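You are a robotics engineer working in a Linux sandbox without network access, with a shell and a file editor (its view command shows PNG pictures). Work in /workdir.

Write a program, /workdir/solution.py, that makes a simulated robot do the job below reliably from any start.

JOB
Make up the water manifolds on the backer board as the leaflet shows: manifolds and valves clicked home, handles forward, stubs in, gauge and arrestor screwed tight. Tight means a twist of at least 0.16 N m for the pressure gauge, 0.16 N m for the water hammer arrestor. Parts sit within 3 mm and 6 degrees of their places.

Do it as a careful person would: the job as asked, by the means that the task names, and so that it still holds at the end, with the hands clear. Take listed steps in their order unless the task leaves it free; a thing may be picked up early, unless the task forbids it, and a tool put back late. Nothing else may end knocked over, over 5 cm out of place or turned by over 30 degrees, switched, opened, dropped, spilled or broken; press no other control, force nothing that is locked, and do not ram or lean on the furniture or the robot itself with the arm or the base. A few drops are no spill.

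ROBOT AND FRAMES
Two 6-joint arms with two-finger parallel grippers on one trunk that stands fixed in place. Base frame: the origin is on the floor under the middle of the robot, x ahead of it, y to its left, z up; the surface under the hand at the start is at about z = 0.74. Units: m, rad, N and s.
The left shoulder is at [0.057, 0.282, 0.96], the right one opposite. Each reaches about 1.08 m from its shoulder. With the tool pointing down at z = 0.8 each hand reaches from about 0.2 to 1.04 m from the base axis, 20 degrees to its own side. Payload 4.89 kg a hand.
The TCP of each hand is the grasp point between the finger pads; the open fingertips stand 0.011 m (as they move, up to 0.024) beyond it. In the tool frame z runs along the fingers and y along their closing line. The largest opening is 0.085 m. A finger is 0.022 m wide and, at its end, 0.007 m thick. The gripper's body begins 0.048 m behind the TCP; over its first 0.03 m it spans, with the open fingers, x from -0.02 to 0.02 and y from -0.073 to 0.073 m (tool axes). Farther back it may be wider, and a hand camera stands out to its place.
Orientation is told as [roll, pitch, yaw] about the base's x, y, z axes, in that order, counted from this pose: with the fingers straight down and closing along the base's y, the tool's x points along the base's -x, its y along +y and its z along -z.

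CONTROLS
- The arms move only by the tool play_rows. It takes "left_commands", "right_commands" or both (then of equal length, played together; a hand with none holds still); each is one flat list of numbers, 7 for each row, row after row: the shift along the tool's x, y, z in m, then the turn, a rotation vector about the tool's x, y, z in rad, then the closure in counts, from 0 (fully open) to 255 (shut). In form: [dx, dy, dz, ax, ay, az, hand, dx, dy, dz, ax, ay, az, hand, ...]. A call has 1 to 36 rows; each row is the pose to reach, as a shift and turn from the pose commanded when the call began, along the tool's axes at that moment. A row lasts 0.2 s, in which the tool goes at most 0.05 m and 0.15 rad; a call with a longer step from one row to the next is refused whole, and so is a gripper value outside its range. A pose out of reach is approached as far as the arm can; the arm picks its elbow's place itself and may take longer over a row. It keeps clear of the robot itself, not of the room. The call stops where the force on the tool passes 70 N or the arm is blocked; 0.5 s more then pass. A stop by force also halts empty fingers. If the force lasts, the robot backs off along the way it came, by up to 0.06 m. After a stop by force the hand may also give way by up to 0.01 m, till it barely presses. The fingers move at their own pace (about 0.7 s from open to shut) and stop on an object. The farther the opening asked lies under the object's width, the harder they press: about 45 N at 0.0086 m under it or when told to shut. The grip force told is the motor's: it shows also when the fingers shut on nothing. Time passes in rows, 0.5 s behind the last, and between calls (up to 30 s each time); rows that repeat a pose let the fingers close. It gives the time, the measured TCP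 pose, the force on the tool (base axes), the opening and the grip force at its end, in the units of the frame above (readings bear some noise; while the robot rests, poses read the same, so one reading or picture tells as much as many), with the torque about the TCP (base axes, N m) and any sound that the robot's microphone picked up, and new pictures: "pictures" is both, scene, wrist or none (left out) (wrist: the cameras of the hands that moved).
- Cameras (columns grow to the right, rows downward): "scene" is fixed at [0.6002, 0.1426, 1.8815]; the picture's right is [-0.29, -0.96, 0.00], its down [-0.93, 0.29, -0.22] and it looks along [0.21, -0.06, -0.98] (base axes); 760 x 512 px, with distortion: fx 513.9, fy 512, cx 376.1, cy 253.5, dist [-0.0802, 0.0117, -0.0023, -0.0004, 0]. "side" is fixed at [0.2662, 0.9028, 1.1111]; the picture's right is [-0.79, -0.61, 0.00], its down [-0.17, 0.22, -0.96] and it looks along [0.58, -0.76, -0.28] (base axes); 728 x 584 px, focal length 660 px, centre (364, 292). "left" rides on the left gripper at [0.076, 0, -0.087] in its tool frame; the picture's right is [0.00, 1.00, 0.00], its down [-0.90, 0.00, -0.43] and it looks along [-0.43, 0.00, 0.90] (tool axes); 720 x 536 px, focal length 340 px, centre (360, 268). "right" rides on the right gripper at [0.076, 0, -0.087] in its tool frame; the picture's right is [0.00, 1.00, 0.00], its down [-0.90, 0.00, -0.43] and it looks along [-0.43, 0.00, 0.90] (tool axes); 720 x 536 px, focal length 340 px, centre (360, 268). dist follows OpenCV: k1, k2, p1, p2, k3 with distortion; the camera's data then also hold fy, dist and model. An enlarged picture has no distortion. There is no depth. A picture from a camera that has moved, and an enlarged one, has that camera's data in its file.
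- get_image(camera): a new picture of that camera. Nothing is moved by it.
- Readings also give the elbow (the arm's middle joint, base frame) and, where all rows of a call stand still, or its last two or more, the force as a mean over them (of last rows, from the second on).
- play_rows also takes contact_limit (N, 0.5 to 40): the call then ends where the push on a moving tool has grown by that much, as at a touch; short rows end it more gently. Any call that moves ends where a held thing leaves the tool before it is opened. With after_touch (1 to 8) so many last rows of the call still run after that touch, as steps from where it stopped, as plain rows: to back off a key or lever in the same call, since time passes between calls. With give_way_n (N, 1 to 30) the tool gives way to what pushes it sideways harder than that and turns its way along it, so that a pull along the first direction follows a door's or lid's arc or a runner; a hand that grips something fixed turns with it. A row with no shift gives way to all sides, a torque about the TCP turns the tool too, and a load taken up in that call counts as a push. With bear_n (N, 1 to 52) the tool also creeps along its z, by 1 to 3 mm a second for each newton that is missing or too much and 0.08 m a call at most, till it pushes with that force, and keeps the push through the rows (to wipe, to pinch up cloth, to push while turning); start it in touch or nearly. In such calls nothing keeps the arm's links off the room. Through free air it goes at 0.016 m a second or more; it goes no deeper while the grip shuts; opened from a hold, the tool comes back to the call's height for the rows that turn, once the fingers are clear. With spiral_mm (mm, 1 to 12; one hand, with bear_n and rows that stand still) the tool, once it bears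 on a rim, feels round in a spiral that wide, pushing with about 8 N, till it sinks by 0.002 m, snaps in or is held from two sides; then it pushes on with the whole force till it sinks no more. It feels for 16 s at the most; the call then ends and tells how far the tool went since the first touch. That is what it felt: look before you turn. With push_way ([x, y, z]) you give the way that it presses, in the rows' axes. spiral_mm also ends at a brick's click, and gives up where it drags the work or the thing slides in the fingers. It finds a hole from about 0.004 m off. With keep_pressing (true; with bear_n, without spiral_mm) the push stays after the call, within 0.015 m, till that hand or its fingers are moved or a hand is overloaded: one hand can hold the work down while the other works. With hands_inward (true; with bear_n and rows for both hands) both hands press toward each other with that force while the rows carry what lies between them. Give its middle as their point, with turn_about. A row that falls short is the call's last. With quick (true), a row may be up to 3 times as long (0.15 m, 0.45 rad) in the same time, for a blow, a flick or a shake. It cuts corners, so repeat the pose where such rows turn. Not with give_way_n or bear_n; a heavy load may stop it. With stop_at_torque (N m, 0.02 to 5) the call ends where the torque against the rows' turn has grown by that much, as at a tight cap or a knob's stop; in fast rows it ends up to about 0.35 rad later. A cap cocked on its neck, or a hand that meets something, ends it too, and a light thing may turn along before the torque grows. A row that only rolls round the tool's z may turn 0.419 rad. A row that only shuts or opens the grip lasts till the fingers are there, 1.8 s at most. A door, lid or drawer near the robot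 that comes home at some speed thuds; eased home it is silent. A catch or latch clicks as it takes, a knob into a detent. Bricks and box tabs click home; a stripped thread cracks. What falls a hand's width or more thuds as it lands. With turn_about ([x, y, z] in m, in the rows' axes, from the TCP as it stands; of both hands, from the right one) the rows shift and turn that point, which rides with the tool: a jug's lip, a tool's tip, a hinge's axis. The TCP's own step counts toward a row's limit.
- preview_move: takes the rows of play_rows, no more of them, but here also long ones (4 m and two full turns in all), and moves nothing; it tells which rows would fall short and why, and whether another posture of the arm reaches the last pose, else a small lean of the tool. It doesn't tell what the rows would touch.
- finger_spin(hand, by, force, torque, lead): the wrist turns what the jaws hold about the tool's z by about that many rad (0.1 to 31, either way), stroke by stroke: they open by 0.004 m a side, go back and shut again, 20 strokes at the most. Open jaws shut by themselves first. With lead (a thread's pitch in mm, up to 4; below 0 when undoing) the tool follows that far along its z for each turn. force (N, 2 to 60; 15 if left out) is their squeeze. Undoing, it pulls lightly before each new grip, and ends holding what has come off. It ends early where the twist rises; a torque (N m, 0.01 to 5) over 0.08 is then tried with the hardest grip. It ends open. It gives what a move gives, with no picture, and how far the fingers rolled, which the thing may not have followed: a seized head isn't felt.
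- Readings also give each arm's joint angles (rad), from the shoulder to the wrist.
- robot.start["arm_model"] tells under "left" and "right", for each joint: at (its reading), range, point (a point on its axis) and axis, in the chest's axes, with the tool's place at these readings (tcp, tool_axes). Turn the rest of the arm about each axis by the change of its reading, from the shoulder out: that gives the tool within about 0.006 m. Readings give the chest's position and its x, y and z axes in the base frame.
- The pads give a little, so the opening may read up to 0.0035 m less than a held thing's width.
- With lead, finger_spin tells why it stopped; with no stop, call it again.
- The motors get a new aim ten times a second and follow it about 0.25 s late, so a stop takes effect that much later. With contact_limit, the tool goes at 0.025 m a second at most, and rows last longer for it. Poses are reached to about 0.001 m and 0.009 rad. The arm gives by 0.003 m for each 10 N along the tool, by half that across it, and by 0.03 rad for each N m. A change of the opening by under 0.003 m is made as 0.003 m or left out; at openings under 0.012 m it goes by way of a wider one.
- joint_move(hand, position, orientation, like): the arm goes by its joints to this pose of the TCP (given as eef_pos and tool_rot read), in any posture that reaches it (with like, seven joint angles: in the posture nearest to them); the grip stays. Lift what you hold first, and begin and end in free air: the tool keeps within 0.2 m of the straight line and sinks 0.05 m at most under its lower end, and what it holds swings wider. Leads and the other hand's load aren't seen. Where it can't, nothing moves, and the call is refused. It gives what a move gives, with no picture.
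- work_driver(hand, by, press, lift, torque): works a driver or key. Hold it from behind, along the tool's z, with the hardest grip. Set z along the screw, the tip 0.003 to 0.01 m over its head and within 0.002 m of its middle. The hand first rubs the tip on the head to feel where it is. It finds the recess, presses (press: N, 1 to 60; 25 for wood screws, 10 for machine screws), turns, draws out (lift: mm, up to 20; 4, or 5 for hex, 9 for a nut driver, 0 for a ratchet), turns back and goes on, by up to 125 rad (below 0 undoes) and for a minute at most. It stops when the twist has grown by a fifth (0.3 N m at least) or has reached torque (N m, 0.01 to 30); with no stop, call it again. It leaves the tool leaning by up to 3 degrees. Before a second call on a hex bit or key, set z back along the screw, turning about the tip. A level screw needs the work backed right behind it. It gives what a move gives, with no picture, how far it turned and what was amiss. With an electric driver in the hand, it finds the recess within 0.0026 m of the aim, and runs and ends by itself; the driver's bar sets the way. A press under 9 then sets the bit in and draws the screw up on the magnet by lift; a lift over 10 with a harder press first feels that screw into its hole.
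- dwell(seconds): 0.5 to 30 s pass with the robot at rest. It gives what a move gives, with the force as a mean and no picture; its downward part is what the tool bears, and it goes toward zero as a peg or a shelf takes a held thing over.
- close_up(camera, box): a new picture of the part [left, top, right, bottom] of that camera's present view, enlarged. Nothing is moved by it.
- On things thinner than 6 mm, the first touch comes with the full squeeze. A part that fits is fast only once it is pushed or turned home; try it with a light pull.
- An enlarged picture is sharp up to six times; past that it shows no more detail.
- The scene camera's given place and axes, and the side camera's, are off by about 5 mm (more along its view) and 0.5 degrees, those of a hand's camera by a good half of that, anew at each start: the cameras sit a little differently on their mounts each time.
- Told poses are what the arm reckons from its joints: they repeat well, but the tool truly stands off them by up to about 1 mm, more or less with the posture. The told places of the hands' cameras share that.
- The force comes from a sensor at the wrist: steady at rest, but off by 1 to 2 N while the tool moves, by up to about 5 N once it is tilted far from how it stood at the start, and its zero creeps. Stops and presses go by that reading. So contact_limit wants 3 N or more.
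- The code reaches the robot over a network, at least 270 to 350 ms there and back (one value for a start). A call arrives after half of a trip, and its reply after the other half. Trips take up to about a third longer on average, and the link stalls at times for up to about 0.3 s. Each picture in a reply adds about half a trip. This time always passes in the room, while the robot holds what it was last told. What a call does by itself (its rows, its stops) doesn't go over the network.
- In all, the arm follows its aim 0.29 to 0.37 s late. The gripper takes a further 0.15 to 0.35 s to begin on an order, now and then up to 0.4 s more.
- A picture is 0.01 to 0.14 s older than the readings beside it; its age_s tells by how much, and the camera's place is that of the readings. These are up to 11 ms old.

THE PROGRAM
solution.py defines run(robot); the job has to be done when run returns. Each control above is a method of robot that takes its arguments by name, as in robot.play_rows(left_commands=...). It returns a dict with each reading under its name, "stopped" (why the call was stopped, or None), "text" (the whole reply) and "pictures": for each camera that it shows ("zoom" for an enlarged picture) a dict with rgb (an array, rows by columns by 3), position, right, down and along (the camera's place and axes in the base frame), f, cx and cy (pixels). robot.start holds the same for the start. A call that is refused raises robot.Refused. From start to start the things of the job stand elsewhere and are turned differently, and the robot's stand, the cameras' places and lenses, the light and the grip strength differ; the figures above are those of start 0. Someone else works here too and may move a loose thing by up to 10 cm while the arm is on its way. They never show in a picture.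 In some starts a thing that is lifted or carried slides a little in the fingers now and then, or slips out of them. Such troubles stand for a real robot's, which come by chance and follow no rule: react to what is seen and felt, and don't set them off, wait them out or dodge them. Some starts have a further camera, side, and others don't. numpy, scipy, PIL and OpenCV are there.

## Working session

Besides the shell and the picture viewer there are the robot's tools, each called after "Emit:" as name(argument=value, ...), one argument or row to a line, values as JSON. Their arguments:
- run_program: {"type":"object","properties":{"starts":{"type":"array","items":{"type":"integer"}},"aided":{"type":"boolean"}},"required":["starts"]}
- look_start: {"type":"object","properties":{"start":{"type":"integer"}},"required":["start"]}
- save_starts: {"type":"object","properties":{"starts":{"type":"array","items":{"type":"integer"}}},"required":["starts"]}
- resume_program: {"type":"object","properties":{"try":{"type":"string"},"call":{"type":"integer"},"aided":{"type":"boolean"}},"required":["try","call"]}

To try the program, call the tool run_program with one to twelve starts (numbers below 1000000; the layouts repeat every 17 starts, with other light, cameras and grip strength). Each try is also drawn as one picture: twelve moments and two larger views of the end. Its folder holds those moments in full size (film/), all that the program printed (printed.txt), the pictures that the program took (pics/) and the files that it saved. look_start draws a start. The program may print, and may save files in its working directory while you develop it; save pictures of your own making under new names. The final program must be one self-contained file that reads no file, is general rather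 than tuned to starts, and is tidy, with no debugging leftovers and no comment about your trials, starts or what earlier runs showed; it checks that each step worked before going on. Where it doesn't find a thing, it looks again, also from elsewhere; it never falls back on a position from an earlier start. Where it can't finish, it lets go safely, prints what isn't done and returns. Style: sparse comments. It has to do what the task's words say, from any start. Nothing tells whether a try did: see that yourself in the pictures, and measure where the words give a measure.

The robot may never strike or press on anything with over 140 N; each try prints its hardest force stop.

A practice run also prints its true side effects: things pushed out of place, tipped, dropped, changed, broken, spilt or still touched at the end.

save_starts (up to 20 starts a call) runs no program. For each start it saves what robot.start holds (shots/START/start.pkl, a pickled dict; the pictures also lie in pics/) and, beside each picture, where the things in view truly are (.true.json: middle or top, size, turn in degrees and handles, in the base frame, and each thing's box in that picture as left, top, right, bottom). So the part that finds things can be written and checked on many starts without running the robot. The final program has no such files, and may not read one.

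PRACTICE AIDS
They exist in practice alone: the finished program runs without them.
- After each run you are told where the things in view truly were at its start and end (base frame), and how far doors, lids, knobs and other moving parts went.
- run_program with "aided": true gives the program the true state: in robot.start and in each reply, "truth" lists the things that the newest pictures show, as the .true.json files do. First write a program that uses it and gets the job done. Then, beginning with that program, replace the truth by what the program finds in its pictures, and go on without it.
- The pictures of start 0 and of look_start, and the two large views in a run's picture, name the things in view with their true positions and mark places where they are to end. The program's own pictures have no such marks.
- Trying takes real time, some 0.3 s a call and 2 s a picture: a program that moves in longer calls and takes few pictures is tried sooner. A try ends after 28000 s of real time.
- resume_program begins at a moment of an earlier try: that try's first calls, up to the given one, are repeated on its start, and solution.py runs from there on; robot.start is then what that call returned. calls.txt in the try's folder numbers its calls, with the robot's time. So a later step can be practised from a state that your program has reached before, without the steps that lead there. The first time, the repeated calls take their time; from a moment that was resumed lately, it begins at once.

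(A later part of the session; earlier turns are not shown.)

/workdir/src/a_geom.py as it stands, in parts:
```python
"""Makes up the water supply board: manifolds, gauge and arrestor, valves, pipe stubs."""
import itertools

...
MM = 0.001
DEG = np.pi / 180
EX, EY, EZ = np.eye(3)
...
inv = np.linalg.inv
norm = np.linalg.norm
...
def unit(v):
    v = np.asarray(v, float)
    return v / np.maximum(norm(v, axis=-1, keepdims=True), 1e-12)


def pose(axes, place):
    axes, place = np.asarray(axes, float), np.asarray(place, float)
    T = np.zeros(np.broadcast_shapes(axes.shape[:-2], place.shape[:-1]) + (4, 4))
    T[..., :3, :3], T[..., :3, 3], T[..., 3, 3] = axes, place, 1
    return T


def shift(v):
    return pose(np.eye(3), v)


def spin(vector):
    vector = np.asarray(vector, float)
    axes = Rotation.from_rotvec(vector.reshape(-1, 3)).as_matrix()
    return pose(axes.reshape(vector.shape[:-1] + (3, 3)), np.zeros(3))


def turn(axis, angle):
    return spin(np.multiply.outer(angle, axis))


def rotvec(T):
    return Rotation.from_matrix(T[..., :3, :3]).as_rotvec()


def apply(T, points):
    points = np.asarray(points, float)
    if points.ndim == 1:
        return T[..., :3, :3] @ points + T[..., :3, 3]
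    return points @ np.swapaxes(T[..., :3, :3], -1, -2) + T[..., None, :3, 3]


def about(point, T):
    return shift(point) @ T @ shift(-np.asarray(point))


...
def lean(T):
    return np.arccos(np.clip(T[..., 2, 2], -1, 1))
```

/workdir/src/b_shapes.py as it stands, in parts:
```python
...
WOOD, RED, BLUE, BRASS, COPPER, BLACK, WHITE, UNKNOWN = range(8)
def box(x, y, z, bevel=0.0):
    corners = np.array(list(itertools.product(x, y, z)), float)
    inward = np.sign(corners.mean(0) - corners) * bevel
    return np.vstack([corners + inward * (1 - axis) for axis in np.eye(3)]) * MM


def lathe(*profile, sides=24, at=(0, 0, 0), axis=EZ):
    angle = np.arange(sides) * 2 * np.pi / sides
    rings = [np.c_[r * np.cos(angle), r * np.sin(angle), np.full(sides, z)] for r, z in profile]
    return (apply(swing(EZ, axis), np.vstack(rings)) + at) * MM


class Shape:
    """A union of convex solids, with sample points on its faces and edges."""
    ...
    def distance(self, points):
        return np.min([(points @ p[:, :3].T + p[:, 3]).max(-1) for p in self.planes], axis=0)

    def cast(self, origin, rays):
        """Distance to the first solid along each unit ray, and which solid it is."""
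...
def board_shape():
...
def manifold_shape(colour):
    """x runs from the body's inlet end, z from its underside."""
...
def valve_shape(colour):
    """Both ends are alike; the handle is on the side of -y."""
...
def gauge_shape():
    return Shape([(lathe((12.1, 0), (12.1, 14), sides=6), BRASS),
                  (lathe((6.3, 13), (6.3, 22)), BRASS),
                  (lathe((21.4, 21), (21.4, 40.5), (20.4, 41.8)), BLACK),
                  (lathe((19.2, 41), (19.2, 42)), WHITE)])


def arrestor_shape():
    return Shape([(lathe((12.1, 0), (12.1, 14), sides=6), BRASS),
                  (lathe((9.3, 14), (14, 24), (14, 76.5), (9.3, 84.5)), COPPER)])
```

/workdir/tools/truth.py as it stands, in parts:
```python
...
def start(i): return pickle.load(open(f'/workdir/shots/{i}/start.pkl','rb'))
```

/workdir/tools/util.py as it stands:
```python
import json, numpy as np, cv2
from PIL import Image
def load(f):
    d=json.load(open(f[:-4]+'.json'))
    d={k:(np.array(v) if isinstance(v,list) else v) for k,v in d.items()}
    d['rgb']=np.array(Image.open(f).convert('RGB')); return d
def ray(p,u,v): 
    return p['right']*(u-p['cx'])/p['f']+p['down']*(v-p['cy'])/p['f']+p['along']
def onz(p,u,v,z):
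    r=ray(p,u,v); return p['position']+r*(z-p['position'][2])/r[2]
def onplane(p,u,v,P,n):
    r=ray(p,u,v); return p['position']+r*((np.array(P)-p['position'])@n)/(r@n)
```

View /workdir/tmp/a.png

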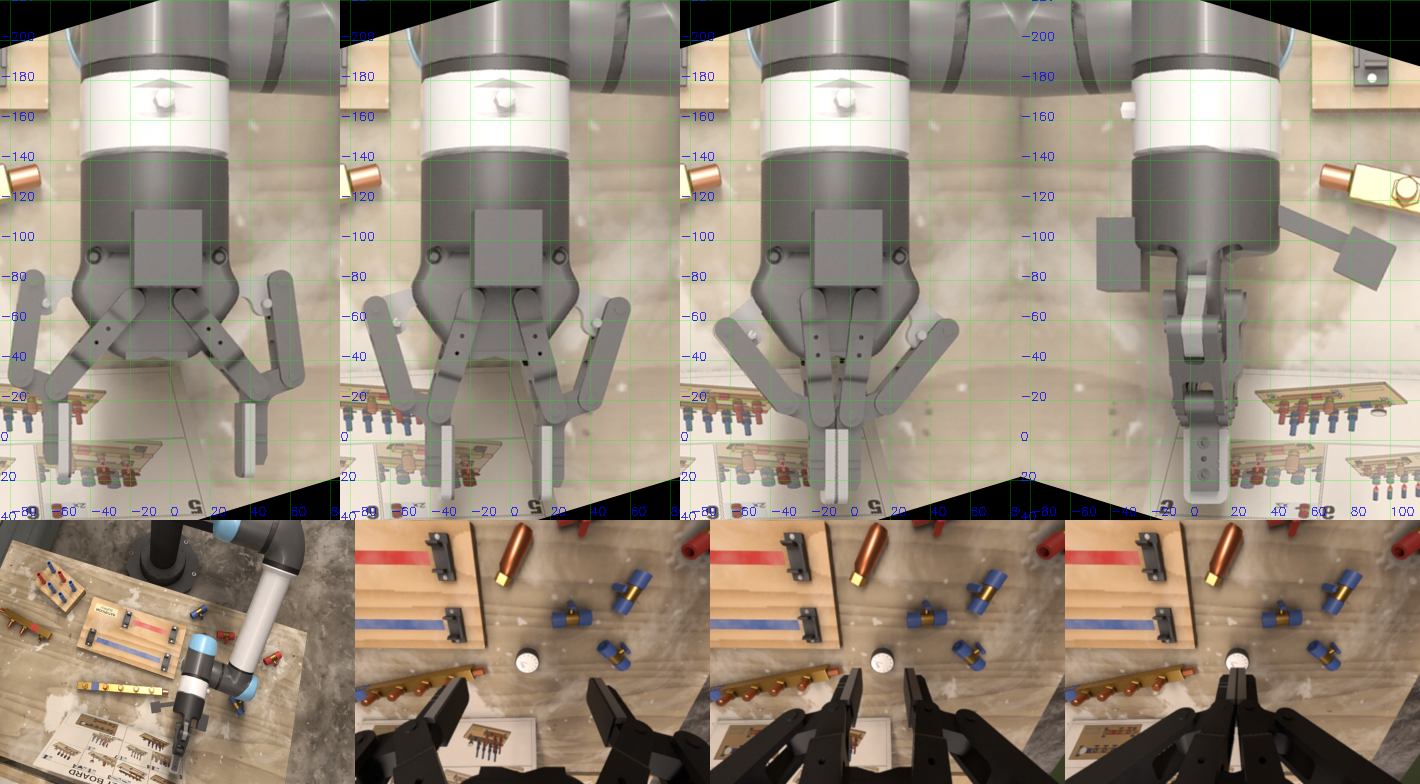

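```bash
cd /workdir
cat > tmp/col.py <<'EOF'
import sys,pickle; sys.path.insert(0,'tools')
exec(open('src/a_geom.py').read())
rows=[]
for s in (0,8,12,13):
    L=pickle.load(open(f'runs/004_start{s}/log.pkl','rb'))
    row=[]
    for cam in ('scene','left','right'):
        ps=[l[3] for l in L if l[1]==cam]
        ws=[]
        for p in ps:
            xs,ys=np.meshgrid(np.arange(.6,1.0,.005),np.arange(-.5,.5,.005))
            x=(np.c_[xs.ravel(),ys.ravel(),np.full(xs.size,.74)]-p['position'])@np.array([p['right'],p['down'],p['along']]).T
            uv=(x[:,:2]/x[:,2:]*p['f']+[p['cx'],p['cy']]).astype(int); H,W=p['rgb'].shape[:2]
            ok=(uv>=0).all(1)&(uv<[W,H]).all(1)&((x[:,1]/x[:,2]<.13)|(cam=='scene'))
            if ok.sum()>300: ws.append(np.median(p['rgb'][uv[ok,1],uv[ok,0]],0))
        print(s,cam,[tuple(map(int,w)) for w in ws])
        w=np.median(ws,0)
        px=np.vstack([cv2.GaussianBlur(p['rgb'],(0,0),1).reshape(-1,3) for p in (ps if cam!='scene' else ps[4:7])]).astype(float)
        lr=np.log(px+4)-np.log(w+4); a=lr[:,0]-lr[:,1]; b=lr[:,2]-lr[:,1]
        u=np.clip(((a+1.5)*120).astype(int),0,359); v=np.clip(((1.5-b)*120).astype(int),0,359)
        n=np.bincount(v*360+u,minlength=360*360); im=np.stack([np.bincount(v*360+u,px[:,k],360*360) for k in range(3)],1)/np.maximum(n,1)[:,None]
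        im[n<3]=255; im=im.reshape(360,360,3).astype(np.uint8).copy()
        for k in range(0,360,60): im[k,::4]=0; im[::4,k]=0
        row.append(im)
    rows.append(np.vstack(row))
cv2.imwrite('tmp/a.png',np.hstack(rows)[...,::-1])
EOF
python3 tmp/col.py
```

```text
0 scene [(179, 148, 114), (165, 137, 104), (161, 132, 98), (160, 134, 104), (173, 142, 107), (164, 135, 100), (165, 137, 106), (175, 146, 112)]
0 left [(153, 136, 108), (169, 153, 123), (156, 140, 110), (150, 133, 105), (119, 110, 95), (110, 98, 86), (130, 120, 102)]
0 right [(161, 135, 104), (192, 161, 125), (148, 126, 95), (139, 118, 91)]
8 scene [(166, 153, 122), (177, 160, 125), (190, 173, 139), (187, 173, 145), (181, 165, 133), (186, 174, 146), (198, 185, 157)]
8 left [(200, 177, 144), (173, 157, 128), (179, 162, 132), (183, 168, 138), (207, 194, 169), (189, 174, 146), (177, 163, 135), (177, 165, 141)]
8 right [(225, 188, 145), (207, 177, 136), (180, 154, 117), (192, 164, 125)]
12 scene [(225, 193, 146), (224, 193, 146), (254, 230, 177), (253, 225, 168), (254, 237, 184), (254, 235, 181), (252, 224, 172), (255, 238, 185)]
12 left [(244, 224, 176), (201, 178, 136), (252, 233, 183), (247, 226, 182), (214, 192, 156), (216, 191, 155), (190, 167, 131), (230, 210, 167)]
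12 right [(255, 248, 199), (235, 199, 154), (231, 202, 158), (253, 223, 173)]
13 scene [(184, 168, 139), (187, 174, 151), (179, 165, 140), (174, 161, 135), (189, 172, 140), (173, 157, 128), (178, 163, 134), (172, 155, 125)]
13 left [(165, 152, 127), (170, 158, 133), (168, 155, 131), (161, 148, 123), (153, 148, 132), (179, 173, 156), (172, 165, 146), (158, 152, 135)]
13 right [(194, 170, 135), (194, 173, 140), (180, 163, 128), (192, 173, 138)]
```

View /workdir/tmp/a.png

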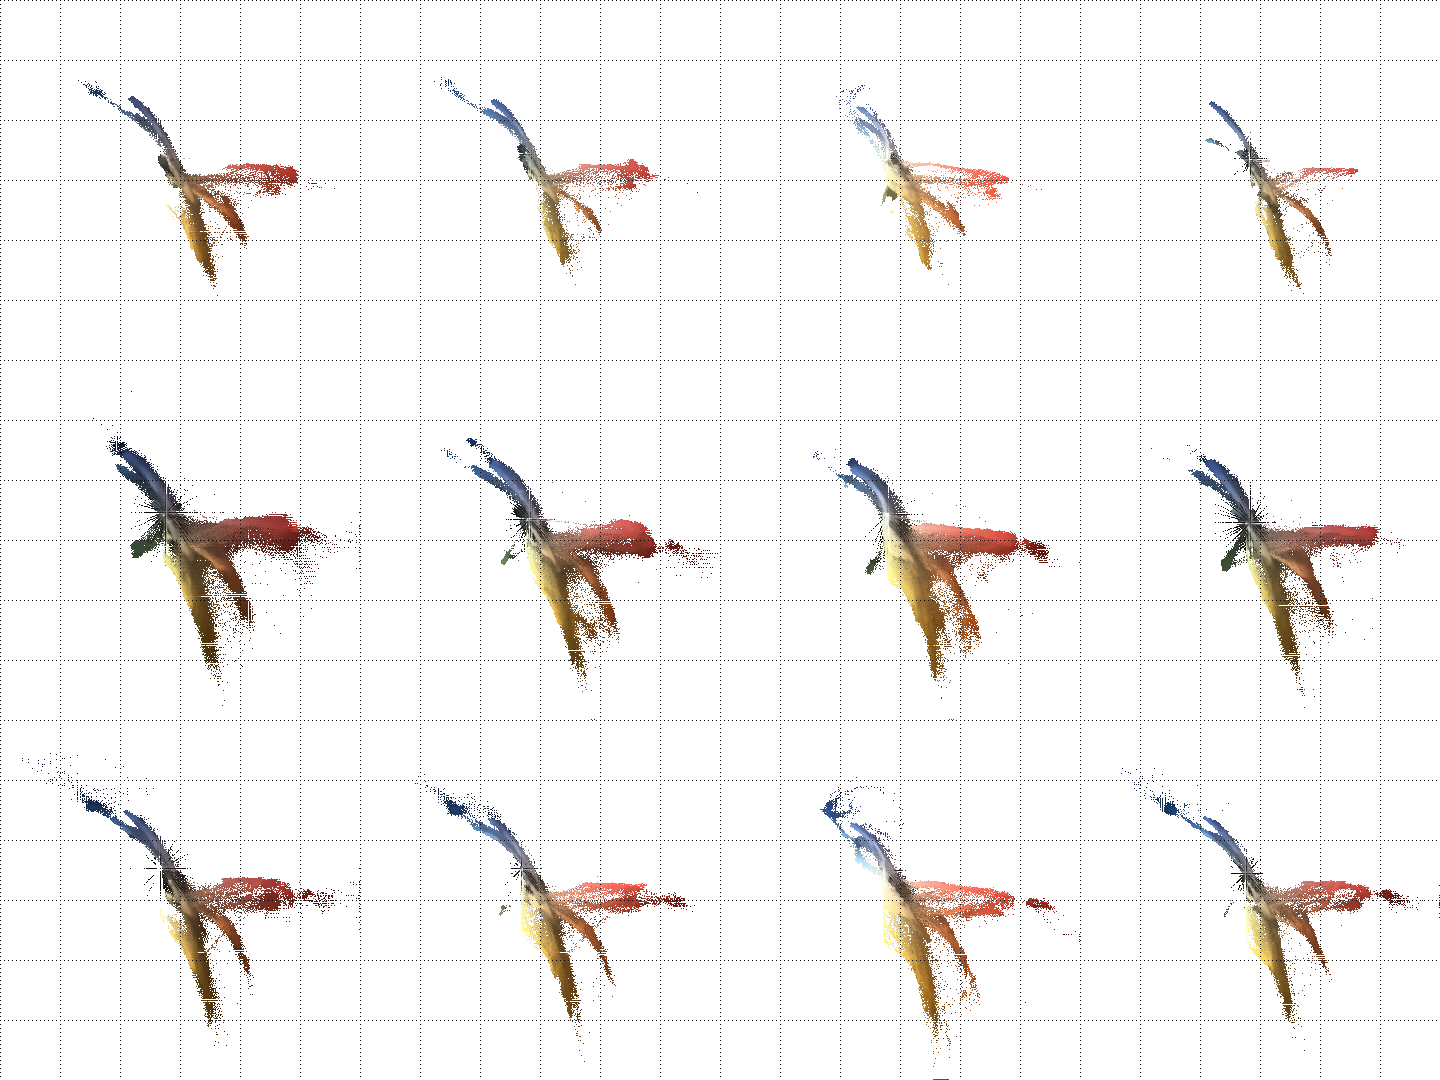

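```bash
cd /workdir; cat >> src/b_shapes.py <<'EOF'
def fingertip(width):
    """How far the fingertips stand beyond the TCP at this opening."""
    return np.sqrt(0.05715 ** 2 - (width / 2 - 0.005) ** 2) - 0.0327


@functools.cache
def gripper_shape(width):
    tip, half = fingertip(width * MM) / MM, width / 2
    knuckle = (54 + 0.1 * width, -63 - 0.27 * width)
    solids = [box((-20, 20), (-42, 42), (-100, -60)), box((-20, 20), (-22, 22), (-62, -48)),
              lathe((38, -190), (38, -98), sides=12), box((-56, -28), (-18, 18), (-120, -81)),
              box((62, 96), (-18, 18), (-116, -80)), box((36, 64), (-8, 8), (-124, -100))]
    for s in (-1, 1):
        def block(x, y0, y1, z0, z1):
            return box((-x, x), (s * y0, s * y1), (z0, z1))
        heel = block(14, half + 19, half + 32, tip - 57, tip - 44)
        hinge = block(19.5, half + 1, half + 14, tip - 51, tip - 38)
        solids += [np.vstack([block(8.5, half, half + 7, tip - 1, tip), block(11, half, half + 7, tip - 38, tip - 2.5),
                              block(8, half, half + 13.5, tip - 38, tip - 6)]),
                   np.vstack([hinge, heel]),
                   np.vstack([hinge, block(19.5, 6, 20, -84, -70)]),
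                   np.vstack([heel, block(14, knuckle[0] - 6, knuckle[0] + 11, knuckle[1] - 6, knuckle[1] + 6)])]
    return Shape([(points, BLACK) for points in solids], 4)


EOF
sed -i 's/^import itertools/import functools\nimport itertools/' src/a_geom.py
cat > src/c_vision.py <<'EOF'
# ---------------------------------------------------------------- seeing

def ramp(x, low, high):
    return np.clip((x - low) / (high - low), 0, 1)


class View:
    """One undistorted picture. Colours are judged against the bench's tint in that camera."""

    def __init__(self, picture, tint, mount=np.eye(4)):
        self.told = pose(np.array([picture[k] for k in ('right', 'down', 'along')]).T, picture['position'])
        self.frame = self.told @ mount
        self.f, self.centre, self.tint = picture['f'], np.array([picture['cx'], picture['cy']]) - 0.5, tint
        self.levels = [picture['rgb'].astype(np.float32)]
        for _ in range(4):
            self.levels.append(cv2.pyrDown(self.levels[-1]))
        self.levels[0] = cv2.GaussianBlur(self.levels[0], (0, 0), 0.7)
        self.size = np.array(picture['rgb'].shape[1::-1])
        self.blockers = []

    @property
    def eye(self):
        return self.frame[:3, 3]

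    def project(self, points):
        local = (points - self.eye) @ self.frame[:3, :3]
        return local[..., :2] / np.maximum(local[..., 2:], 1e-3) * self.f + self.centre

    def holds(self, uv, margin=1):
        return ((uv > margin) & (uv < self.size - 1 - margin)).all(-1)

    def at_height(self, uv, z):
        rays = np.c_[(uv - self.centre) / self.f, np.ones(len(uv))] @ self.frame[:3, :3].T
        return self.eye + rays * (z - self.eye[2]) / np.minimum(rays[:, 2:], -1e-3)

    def pixel(self, point):
        return max((point - self.eye) @ self.frame[:3, 2], 0.03) / self.f

    def level(self, point, size):
        return int(np.clip(np.log2(size / self.pixel(point)) + 0.3, 0, 4))

    def colours(self, uv, level=0):
        return cv2.remap(self.levels[level], (uv / 2 ** level).astype(np.float32), None, cv2.INTER_LINEAR,
                         borderMode=cv2.BORDER_REPLICATE)

    def likeness(self, rgb):
        """How much each colour looks like each stuff, from 0 to 1."""
        r, g, b = np.moveaxis(np.log((rgb + 4) / (self.tint + 4)).astype(np.float32), -1, 0)
        hue, strength = np.degrees(np.arctan2(b - g, r - g)), np.hypot(b - g, r - g)
        light = np.exp(np.maximum(np.maximum(r, g), b - 0.2))
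        lit, glare = ramp(rgb.max(-1), 12, 28), ramp(rgb[..., :2].min(-1), 235, 250)
        red = ramp(hue, -25, -13) * ramp(hue, 55, 35) * ramp(r - g, 0.14, 0.32) * lit
        blue = ramp(b - r, 0.42, 0.65) * lit
        copper = ramp(hue, -68, -56) * ramp(hue, -11, -23) * ramp(strength, 0.17, 0.32) * lit
        brass = ramp(hue, -52, -64) * ramp(g - b + np.maximum(g - r, 0), 0.17, 0.36) * lit
        plain = 1 - np.max([red, blue, copper, brass], axis=0)
        black = ramp(light, 0.78, 0.5) * plain
        white = ramp(rgb[..., 2], *np.minimum(self.tint[2] * np.array([1.1, 1.4]), [215, 245])) * plain
        return np.stack([plain - black, red, blue, np.maximum(brass, 0.35 * glare), copper, black, white,
                         np.zeros_like(red)], axis=-1)

    def hidden(self, points, blockers):
        covered = np.zeros(len(points), bool)
        for shape, T in [*self.blockers, *blockers]:
            eye, local = apply(inv(T), self.eye), apply(inv(T), points)
            rays, to = unit(local - eye), shape.middle - eye
            if (to @ to - (rays @ to) ** 2 < shape.radius ** 2).any():
                covered |= shape.cast(eye, rays)[0] < norm(local - eye, axis=1) - 0.5 * MM
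        return covered


class StuffMap:
    """A coarse map of a view's stuffs, less those that known things account for."""

    def __init__(self, view, near, known=(), size=1.5 * MM):
        level = view.level(near, size)
        self.view, self.scale = view, 2 ** level
        self.map = view.likeness(view.levels[level])
        self.open = np.ones(self.map.shape[:2], np.uint8)
        unexplained = np.ones((UNKNOWN + 1, *self.open.shape), np.uint8)
        for shape, T in view.blockers:
            for corners in shape.solids:
                self.blank(self.open, apply(T, corners))
        for shape, T in known:
            for corners, stuff in zip(shape.solids, shape.stuff):
                self.blank(unexplained[stuff if stuff != WOOD else UNKNOWN], apply(T, corners))
        self.map *= np.moveaxis(unexplained * self.open, 0, -1)

    def blank(self, mask, corners):
        if ((corners - self.view.eye) @ self.view.frame[:3, 2] > 0.01).all():
            uv = (self.view.project(corners) / self.scale).round().astype(np.int32)
            cv2.fillConvexPoly(mask, cv2.convexHull(uv), 0)

    def read(self, points, stuff):
        uv = self.view.project(points)
        u, v = np.moveaxis(np.clip(uv / self.scale + 0.5, 0, np.array(self.open.shape[::-1]) - 1).astype(int), -1, 0)
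        return self.map[v, u, stuff], self.open[v, u] * self.view.holds(uv)

    def score(self, shape, poses, count=40):
        """How well the colours suit each pose: each stuff where it belongs, and not just outside."""
        stuffs = [s for s in np.unique(shape.skin_stuff) if s != UNKNOWN]
        index = np.concatenate([np.resize(np.flatnonzero(shape.skin_stuff == s), count) for s in stuffs])
        area = np.array([(shape.skin_stuff == s).mean() for s in stuffs])
        stuff, halo = shape.skin_stuff[index], shape.skin[index] + 4 * MM * shape.skin_normal[index]
        outside = (shape.distance(halo) > 3 * MM) & (stuff != WOOD)
        scores = []
        for T in np.array_split(poses, len(poses) // 1500 + 1):
            at = apply(T, shape.skin[index])
            facing = (shape.skin_normal[index] @ np.swapaxes(T[:, :3, :3], 1, 2) * unit(self.view.eye - at)).sum(-1)
            like, seen = self.read(at, stuff)
            weight = np.maximum(facing, 1e-6).reshape(len(T), -1, count)
            match = (np.where(seen, like, 0.4).reshape(weight.shape) * weight).sum(2) / weight.sum(2)
            share = np.sqrt(weight.sum(2) * area)
            leak, _ = self.read(apply(T, halo), stuff)
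            rim = np.maximum(0.4 - abs(facing), 0) * outside
            scores.append(np.exp((share * np.log(match + 0.02)).sum(1) / share.sum(1))
                          * (1 - 0.8 * (leak * rim).sum(1) / (rim.sum(1) + 1e-6)))
        return np.concatenate(scores)

    def spots(self, stuff, z, grid):
        v, u = np.nonzero(self.map[..., stuff] > 0.5)
        points = self.view.at_height(np.c_[u, v] * self.scale, z)
        return points[np.unique((points[:, :2] / grid).round() @ [1, 1e5], return_index=True)[1]]


def nudged(shape, T, twists):
    """Poses turned about the shape's middle and shifted, by twists in base axes."""
    return shift(twists[..., 3:]) @ about(apply(T, shape.middle), spin(twists[..., :3])) @ T


def polish(shape, T, maps, spread, rounds=6, tries=80):
    """Random search for the pose near T that suits the colours best."""
    rng = np.random.default_rng(0)
    for n in range(rounds):
        twists = rng.normal(size=(tries, 6)) * spread * 0.15 ** (n / rounds)
        twists[0] = 0
        poses = nudged(shape, T, twists)
        scores = np.mean([m.score(shape, poses, 100) for m in maps], axis=0)
        T = poses[scores.argmax()]
    return T, scores.max()


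def outline(shape, T, view, blockers, most=450):
    """Visible edge points with their directions along and across, and the stuffs on either side."""
    eye = apply(inv(T), view.eye)
    rays = unit(shape.edge_at - eye)
    front = np.einsum('eki,ei->ek', shape.edge_sides, rays) < 0
    sharp = (shape.edge_sides[:, 0] * shape.edge_sides[:, 1]).sum(1) < 0.6
    keep = (front[:, 0] != front[:, 1]) | (front.all(1) & sharp)
    keep &= (abs((rays * shape.edge_way).sum(1)) < 0.97) & view.holds(view.project(apply(T, shape.edge_at)), 4)
    index = np.random.default_rng(0).permutation(np.flatnonzero(keep))[:2 * most]
    at, way = shape.edge_at[index], shape.edge_way[index]
    across = unit(np.cross(way, rays[index]))
    depth, solid = shape.cast(eye, unit(np.vstack([at + s * 0.3 * MM * across for s in (0, -1, 1)]) - eye))
    solid = solid.reshape(3, -1)[1:].T
    keep = (depth[:len(at)] > norm(at - eye, axis=1) - 0.5 * MM) & (solid == shape.edge_solid[index, None]).any(1)
    at, way, across = apply(T, at), way @ T[:3, :3].T, across @ T[:3, :3].T
    keep &= ~view.hidden(np.vstack([at + s * 1.5 * MM * across for s in (-1, 1)]), blockers).reshape(2, -1).any(0)
    keep = np.flatnonzero(keep)[:most]
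    return at[keep], way[keep], across[keep], np.where(solid < 0, UNKNOWN, shape.stuff[solid])[keep]


def match_edges(shape, T, view, blockers, reach):
    """For each outline point: the plane of the picture's edge, the distance to it, and a weight."""
    at, way, across, stuff = outline(shape, T, view, blockers)
    if not len(at):
        return at, at, np.zeros(0), np.zeros(0)
    step = max(reach / 8, 0.7 * view.pixel(at.mean(0)))
    level, offsets = view.level(at.mean(0), step), np.arange(-12, 13)
    line = at[:, None] + offsets[:, None] * step * across[:, None]
    rgb = np.mean([view.colours(view.project(line + s * min(2 * step, 0.7 * MM) * way[:, None]), level)
                   for s in (-1, 0, 1)], axis=0)
    like, rows = view.likeness(rgb), np.arange(len(at))
    side = like[rows, :, stuff[:, 0]] - like[rows, :, stuff[:, 1]]
    change = np.clip(ndimage.correlate1d(side, [1, 1, 1, 0, 0, 0, -1, -1, -1], axis=1) / 3, 0, 1)
    slope = norm(np.gradient(rgb, axis=1), axis=2)
    contrast = ramp(slope / (ndimage.uniform_filter1d(rgb.mean(2), 7, axis=1) + 30), 0.01, 0.25) ** 0.5
    peak = (slope == ndimage.maximum_filter1d(slope, 3, axis=1)) & (abs(offsets) < 10)
    merit = peak * contrast * (0.25 + 0.75 * change)
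    best = np.clip((merit * np.exp(-offsets ** 2 / 90)).argmax(1), 1, len(offsets) - 2)
    before, here, after = (slope[rows, best + k] for k in (-1, 0, 1))
    fine = np.clip(0.5 * (after - before) / np.maximum(2 * here - before - after, 1e-6), -1, 1)
    normal = unit(np.cross(way, at + ((offsets[best] + fine) * step)[:, None] * across - view.eye))
    return at, normal, ((view.eye - at) * normal).sum(1), merit[rows, best]


def robust_step(jacobian, miss, weight, scale, pull, spread):
    """Least squares with outliers played down and a prior that pulls the step towards `pull`."""
    step = np.zeros(jacobian.shape[1])
    for s in (3, 2, 1.4, 1, 1):
        w = weight / (1 + ((miss - jacobian @ step) / (s * scale)) ** 2) ** 2 / (scale + 0.4 * MM) ** 2
        step = np.linalg.solve(jacobian.T * w @ jacobian + np.diag(spread ** -2.0),
                               jacobian.T * w @ miss + pull / spread ** 2)
    return step


def fit(shape, T, views, spread, blockers=(), reaches=(5, 3, 1.8, 1, 0.8)):
    """Draws the shape's outline onto the pictures' edges. Gives the pose and its edge support."""
    first = T
    for reach in np.array(reaches) * MM:
        middle = apply(T, shape.middle)
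        matches = [match_edges(shape, T, view, blockers, reach) for view in views]
        scale = np.concatenate([np.full(len(m[0]), max(reach / 5, view.pixel(middle)))
                                for m, view in zip(matches, views)])
        at, normal, miss, weight = map(np.concatenate, zip(*matches))
        if len(at) < 15:
            return T, 0.0
        jacobian = np.c_[np.cross(at - middle, normal), normal]
        pull = np.r_[rotvec(first @ inv(T)), apply(first, shape.middle) - middle]
        step = robust_step(jacobian, miss, weight, scale, pull, spread)
        T = nudged(shape, T, step)
    return T, np.mean((abs(miss - jacobian @ step) < scale + 0.3 * MM) & (weight > 0.05))


def colour_match(shape, T, views, blockers=()):
    """How far the visible faces have the colours that they should have."""
    found, wanted = [], []
    for view in views:
        at = apply(T, shape.skin)
        facing = (shape.skin_normal @ T[:3, :3].T * unit(view.eye - at)).sum(1)
        index = np.flatnonzero((facing > 0.3) & view.holds(view.project(at)) & (shape.skin_stuff != UNKNOWN))[:600]
        index = index[~view.hidden(at[index], [(shape, T), *blockers])]
        if len(index):
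            rgb = view.colours(view.project(at[None, index]), view.level(at[index[0]], 0.7 * MM))[0]
            wanted += list(shape.skin_stuff[index])
            found += list(view.likeness(rgb)[np.arange(len(index)), shape.skin_stuff[index]])
    if len(wanted) < 10:
        return 0.0
    count = np.bincount(wanted)
    match = np.bincount(wanted, found) / np.maximum(count, 1)
    return np.exp(np.average(np.log(match + 0.02), weights=np.sqrt(count)))


def fit_mount(shape, T, views, mount, blockers=()):
    """Fits a thing's pose together with the error of a hand camera's mount."""
    spread = np.r_[[0.1] * 3, [0.05] * 3, [0.4 * DEG] * 3, [3 * MM] * 3]
    for reach in np.array([9, 6, 4, 3, 2, 1.5, 1.5]) * MM:
        middle, rows = apply(T, shape.middle), []
        for view in views:
            at, normal, miss, weight = match_edges(shape, T, view, blockers, reach)
            local, way = apply(inv(view.frame), at), normal @ view.frame[:3, :3]
            rows.append((np.c_[np.cross(at - middle, normal), normal, -np.cross(local, way), -way], miss, weight))
        pull = np.r_[np.zeros(6), -rotvec(mount), -mount[:3, 3]]
        step = robust_step(*map(np.concatenate, zip(*rows)), max(reach / 4, 0.8 * MM), pull, spread)
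        T, mount = nudged(shape, T, step[:6]), mount @ shift(step[9:]) @ spin(step[6:9])
        for view in views:
            view.frame = view.told @ mount
    return T, mount


EOF
cat > tools/dbg.py <<'EOF'
def overlay(view,items,scale=1.0,blockers=()):
    im=cv2.resize(np.clip(view.levels[0],0,255).astype(np.uint8),None,fx=scale,fy=scale,interpolation=cv2.INTER_AREA)
    for shape,T in items:
        at=outline(shape,T,view,blockers,2000)[0]
        for u,v in ((view.project(at)+.5)*scale-.5).round().astype(int): cv2.circle(im,(int(u),int(v)),0 if view.pixel(at[0])/scale>0.0005 else 1,(0,255,0),-1)
    return im
def sheet(ims,cols,name='tmp/a.png'):
    h=max(i.shape[0] for i in ims); w=max(i.shape[1] for i in ims)
    W=np.zeros((h*((len(ims)+cols-1)//cols),w*cols,3),np.uint8)
    for k,i in enumerate(ims): W[k//cols*h:k//cols*h+i.shape[0],k%cols*w:k%cols*w+i.shape[1]]=i
    cv2.imwrite(name,W[...,::-1])
np.set_printoptions(precision=2,suppress=True,linewidth=160)
EOF
cat > tmp/t1.py <<'EOF'
import sys,pickle,time; sys.path.insert(0,'tools')
from util import load
for f in ('src/a_geom','src/b_shapes','src/c_vision','tools/dbg'): exec(open(f+'.py').read())
D='runs/003_start2/pics/'
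tl=np.array([178,148,118.]); tr=np.array([140,147,128.])
mount=np.eye(4)
def V(*ns,t=tl): return [View(load(D+'%03d_zoom.png'%n),t,mount) for n in ns]
B=board_shape(); TB=shift([.657,.025,.74])@turn(EZ,-90*DEG)
vs=V(49,52,57,62,68,73); t=time.time()
TB,mount=fit_mount(B,TB,vs,mount); print(time.time()-t,TB[:3,3]*1e3,rotvec(TB)/DEG,mount[:3,3]*1e3,rotvec(mount)/DEG)
free=np.r_[[.3]*3,[.02]*3]; ims=[]
for v in vs:
    T,s=fit(B,TB,[v],free); print('board',(T-TB)[:3,3]*1e3,rotvec(T@inv(TB))/DEG,round(s,2),round(colour_match(B,T,[v]),2)); ims.append(overlay(v,[(B,T)],.6))
ims=ims[1:5]
def go(name,S,T,vs,show):
    t=time.time(); maps=[StuffMap(v,T[:3,3]) for v in vs]
    T,sc=polish(S,T,maps,np.r_[.02,.02,.1,.006,.006,.001])
    T,s=max((fit(S,T@turn(EZ,a),vs,free) for a in ((0,.35,.7) if name in('arr','gauge') else (0,))),key=lambda r:r[1])
    print(name,apply(T,S.middle)*1e3,T[2,:3],round(sc,2),round(s,2),round(colour_match(S,T,vs),2),'low',apply(T,S.corners)[:,2].min().round(4),round(time.time()-t,2))
    for k,v in enumerate(vs):
        U,s=fit(S,T,[v],free); print('   ',(apply(U,S.middle)-apply(T,S.middle))@v.frame[:3,:3]*1e3,rotvec(U@inv(T))/DEG,round(s,2),round(colour_match(S,U,[v]),2))
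        if k in show: ims.append(overlay(v,[(S,U)],.6))
go('valve',valve_shape(RED),shift([.576,.55,.7535])@turn(EZ,132*DEG)@turn(EY,90*DEG),V(6,11,17,25),(0,2))
go('arr',arrestor_shape(),shift([.625,.252,.754])@turn(EZ,151*DEG)@turn(EY,90*DEG),V(30,35,52),(0,))
go('gauge',gauge_shape(),shift([.768,.292,.74]),V(40,45),(1,))
go('cold',manifold_shape(BLUE),shift([.837,.046,.74])@turn(EZ,-77*DEG)@shift([-.144,0,0]),V(73,78,83),(0,1,2))
mount=np.eye(4)
go('hot',manifold_shape(RED),shift([.743,-.385,.753])@turn(EZ,80*DEG)@turn(EX,90*DEG)@shift([-.089,0,-.028]),V(88,t=tr),(0,))
sheet(ims,4)
EOF
python3 tmp/t1.py
```

```text
0.1776273250579834 [656.76  23.84 740.79] [ -0.22  -0.04 -90.21] [2.68 1.23 1.34] [-0.05 -0.1  -0.13]
board [ 0.03 -0.28 -0.13] [0.2  0.12 0.02] 0.89 0.96
board [-0.16 -0.14  1.03] [-0.16  0.98 -0.02] 0.92 0.88
board [ 0.02 -0.48 -0.16] [-0.39 -0.12  0.02] 0.93 0.77
board [-0.04 -0.74 -0.35] [0.15 0.21 0.03] 0.88 0.95
board [ 2.78  0.58 -1.  ] [ 0.   -0.11  0.02] 0.92 0.97
board [ 2.92  3.51 -2.41] [-0.16 -0.88 -0.34] 0.64 0.94
valve [581.21 554.18 755.19] [-0.99 -0.14 -0.  ] 0.83 0.67 0.92 low 0.7406 0.16
    [-0.02  0.06 -0.79] [ 1.68 -1.83  0.08] 0.91 0.94
    [-0.18 -0.13  0.31] [-0.87  1.05 -0.06] 0.87 0.95
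    [-0.32 -0.25  1.5 ] [ 0.51 -1.45  0.3 ] 0.93 0.87
    [-1.45  0.1   1.93] [ 1.8  -1.16  0.01] 0.9 0.94
arr [604.09 270.54 754.44] [-0.87  0.5  -0.02] 0.87 0.65 0.88 low 0.7399 0.19
    [-0.48 -0.16  3.15] [ 0.41 -0.63  0.25] 0.97 0.95
    [-1.95 -0.25  0.69] [-0.06  0.52 -0.11] 0.87 0.88
    [ 2.61 -2.19  6.64] [1.62 1.55 0.2 ] 0.9 0.96
gauge [767.51 291.12 762.08] [-0.    0.02  1.  ] 0.56 0.84 0.94 low 0.7409 0.16
    [-0.53 -0.35 -0.68] [-1.5   1.32 -0.68] 1.0 0.92
    [ 0.21 -0.04 -0.38] [-0.98 -0.06 -0.9 ] 0.86 0.93
cold [838.31  46.28 768.03] [-0.   -0.07  1.  ] 0.57 0.65 0.89 low 0.7392 0.21
    [-0.03 -0.01  0.09] [-0.02 -0.02 -0.07] 0.67 0.88
    [-0.26 -3.51  2.57] [ 2.66 -3.08  0.  ] 0.64 0.88
    [ 0.16 -0.12 -0.68] [-0.13  1.08  0.64] 0.61 0.91
hot [ 741.46 -384.77  749.93] [-0.    1.   -0.03] 0.81 0.78 0.85 low 0.7368 0.07
    [0.01 0.01 0.18] [ 0.08 -0.15 -0.01] 0.8 0.85
```

View /workdir/tmp/a.png

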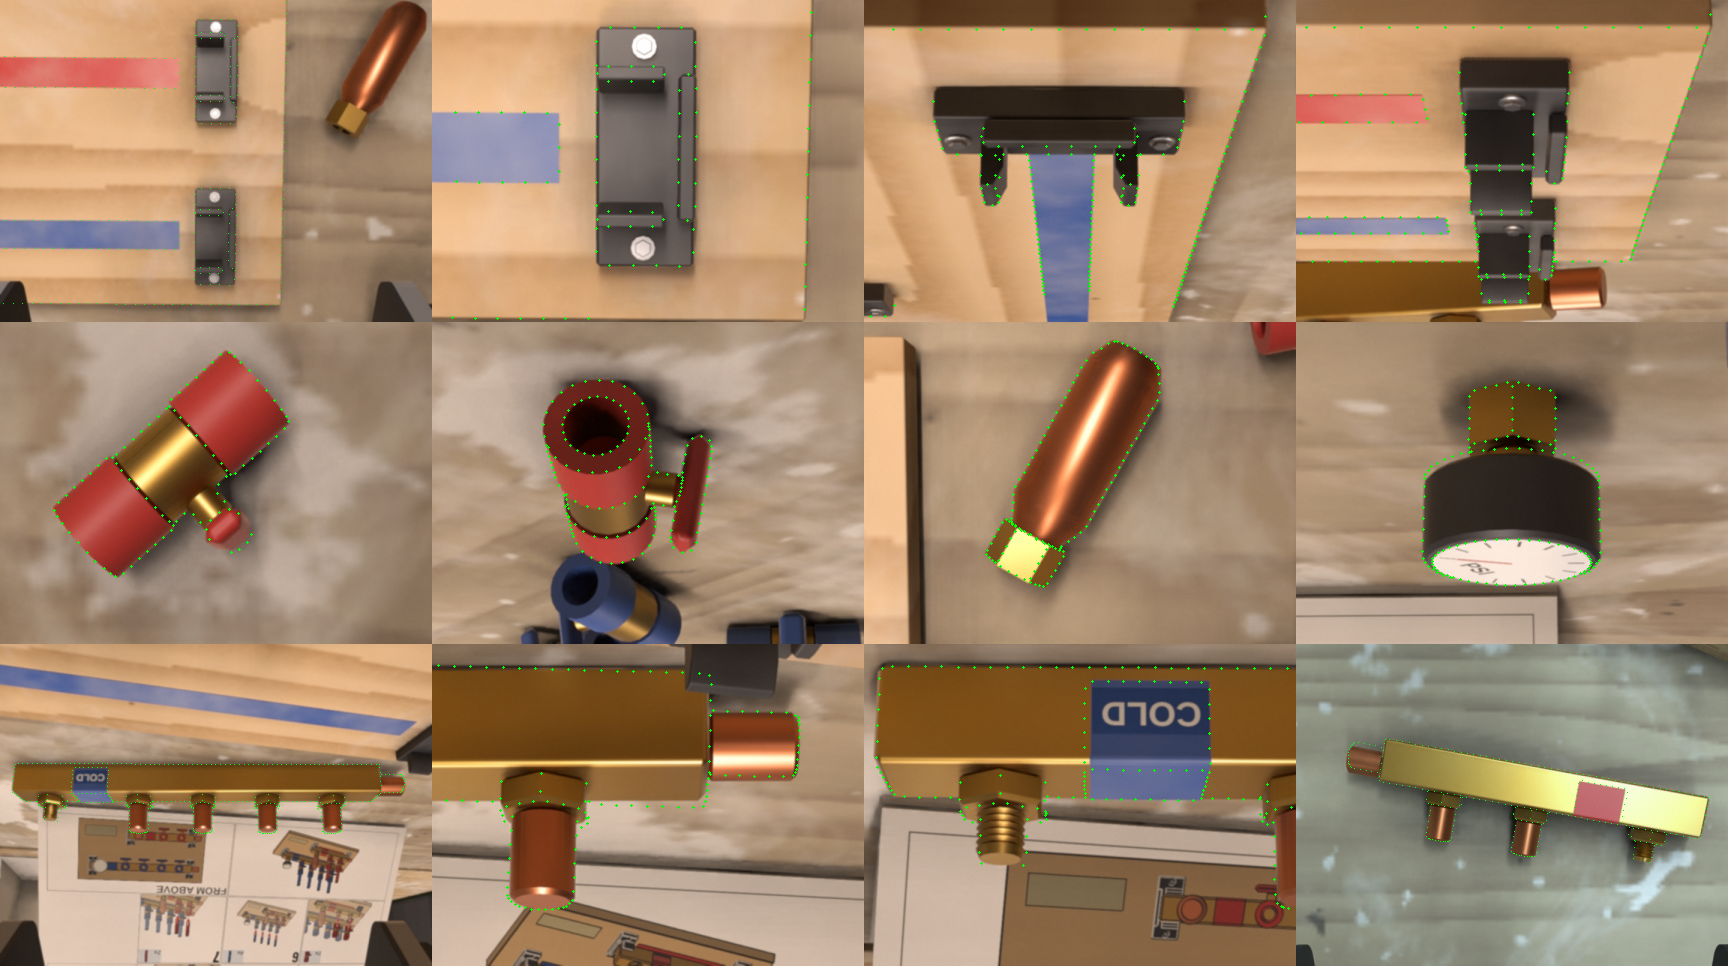

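```bash
cd /workdir; python3 - <<'EOF'
import sys; sys.path.insert(0,'tools')
from util import *; from truth import *
np.set_printoptions(precision=3,suppress=True)
d=start(0)['pictures']
def R(p,u,v):
    if 'dist' in p:
        K=np.array([[p['f'],0,p['cx']],[0,p['fy'],p['cy']],[0,0,1]]); x,y=cv2.undistortPoints(np.array([[[u,v]]],float),K,p['dist'])[0,0]
        r=p['right']*x+p['down']*y+p['along']
    else: r=ray(p,u,v)
    return p['position'],r/np.linalg.norm(r)
def tri(*rs):
    A=sum(np.eye(3)-np.outer(r,r) for o,r in rs); b=sum((np.eye(3)-np.outer(r,r))@o for o,r in rs); return np.linalg.solve(A,b)
def Z(r,z,k=2): return r[0]+r[1]*(z-r[0][k])/r[1][k]
s,sd=d['scene'],d['side']
tl=tri(R(s,211,72),R(sd,125,164)); tr=tri(R(s,411,8),R(sd,297,148)); bl=tri(R(s,263,185),R(sd,173,328)); br=Z(R(s,428,131),.74)
print(tl,tr,bl,br,np.linalg.norm(tl-tr),np.linalg.norm(tl-bl),np.degrees(np.arcsin((tl-bl)[2]/np.linalg.norm(tl-bl))))
r=d['right']
print('table corner',Z(R(r,45,79),.74),Z(R(d['left'],695,234),.74),'wall foot',Z(R(r,178,0),0),Z(R(r,191,76),0))
print('trim corner',tri(R(s,611,64),R(sd,461,230)),Z(R(s,611,64),-.66,1),Z(R(sd,461,230),-.66,1))
print('trim low edge by right cam',[Z(R(r,0,105),y,1) for y in(-.68,-.66,-.64,-.62)], [Z(R(s,611,64),y,1) for y in(-.68,-.66,-.64,-.62)])
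p=load('runs/003_start2/pics/090_zoom.png'); q=load('runs/003_start2/pics/093_zoom.png')
a=tri(R(p,134/.75,54/.75),R(q,103/.75,39/.75)); b=tri(R(p,503/.75,207/.75),R(q,513/.75,160/.75)); c=tri(R(p,43/.75,293/.75),R(q,56/.75,208/.75)); print(a,b,c,np.linalg.norm(a-b),np.linalg.norm(a-c), tri(R(p,301/.75,189/.75),R(q,300/.75,289/.75)))
EOF
```

```text
[1.224 0.284 1.008] [ 1.241 -0.13   1.011] [1.094 0.289 0.753] [ 1.097 -0.142  0.74 ] 0.4140102761830929 0.28699232255341356 62.86315357933036
table corner [ 0.586 -0.566  0.74 ] [0.595 0.661 0.74 ] wall foot [ 0.36  -0.748  0.   ] [ 0.532 -0.752  0.   ]
trim corner [ 1.123 -0.631  0.772] [ 1.147 -0.66   0.729] [ 1.136 -0.66   0.766]
trim low edge by right cam [array([ 0.607, -0.68 ,  0.674]), array([ 0.607, -0.66 ,  0.695]), array([ 0.607, -0.64 ,  0.716]), array([ 0.607, -0.62 ,  0.737])] [array([ 1.16, -0.68,  0.7 ]), array([ 1.147, -0.66 ,  0.729]), array([ 1.133, -0.64 ,  0.758]), array([ 1.119, -0.62 ,  0.787])]
[ 0.487 -0.357  0.777] [ 0.551 -0.2    0.777] [ 0.588 -0.399  0.775] 0.16896817918037724 0.10965657263430212 [ 0.545 -0.289  0.841]
```

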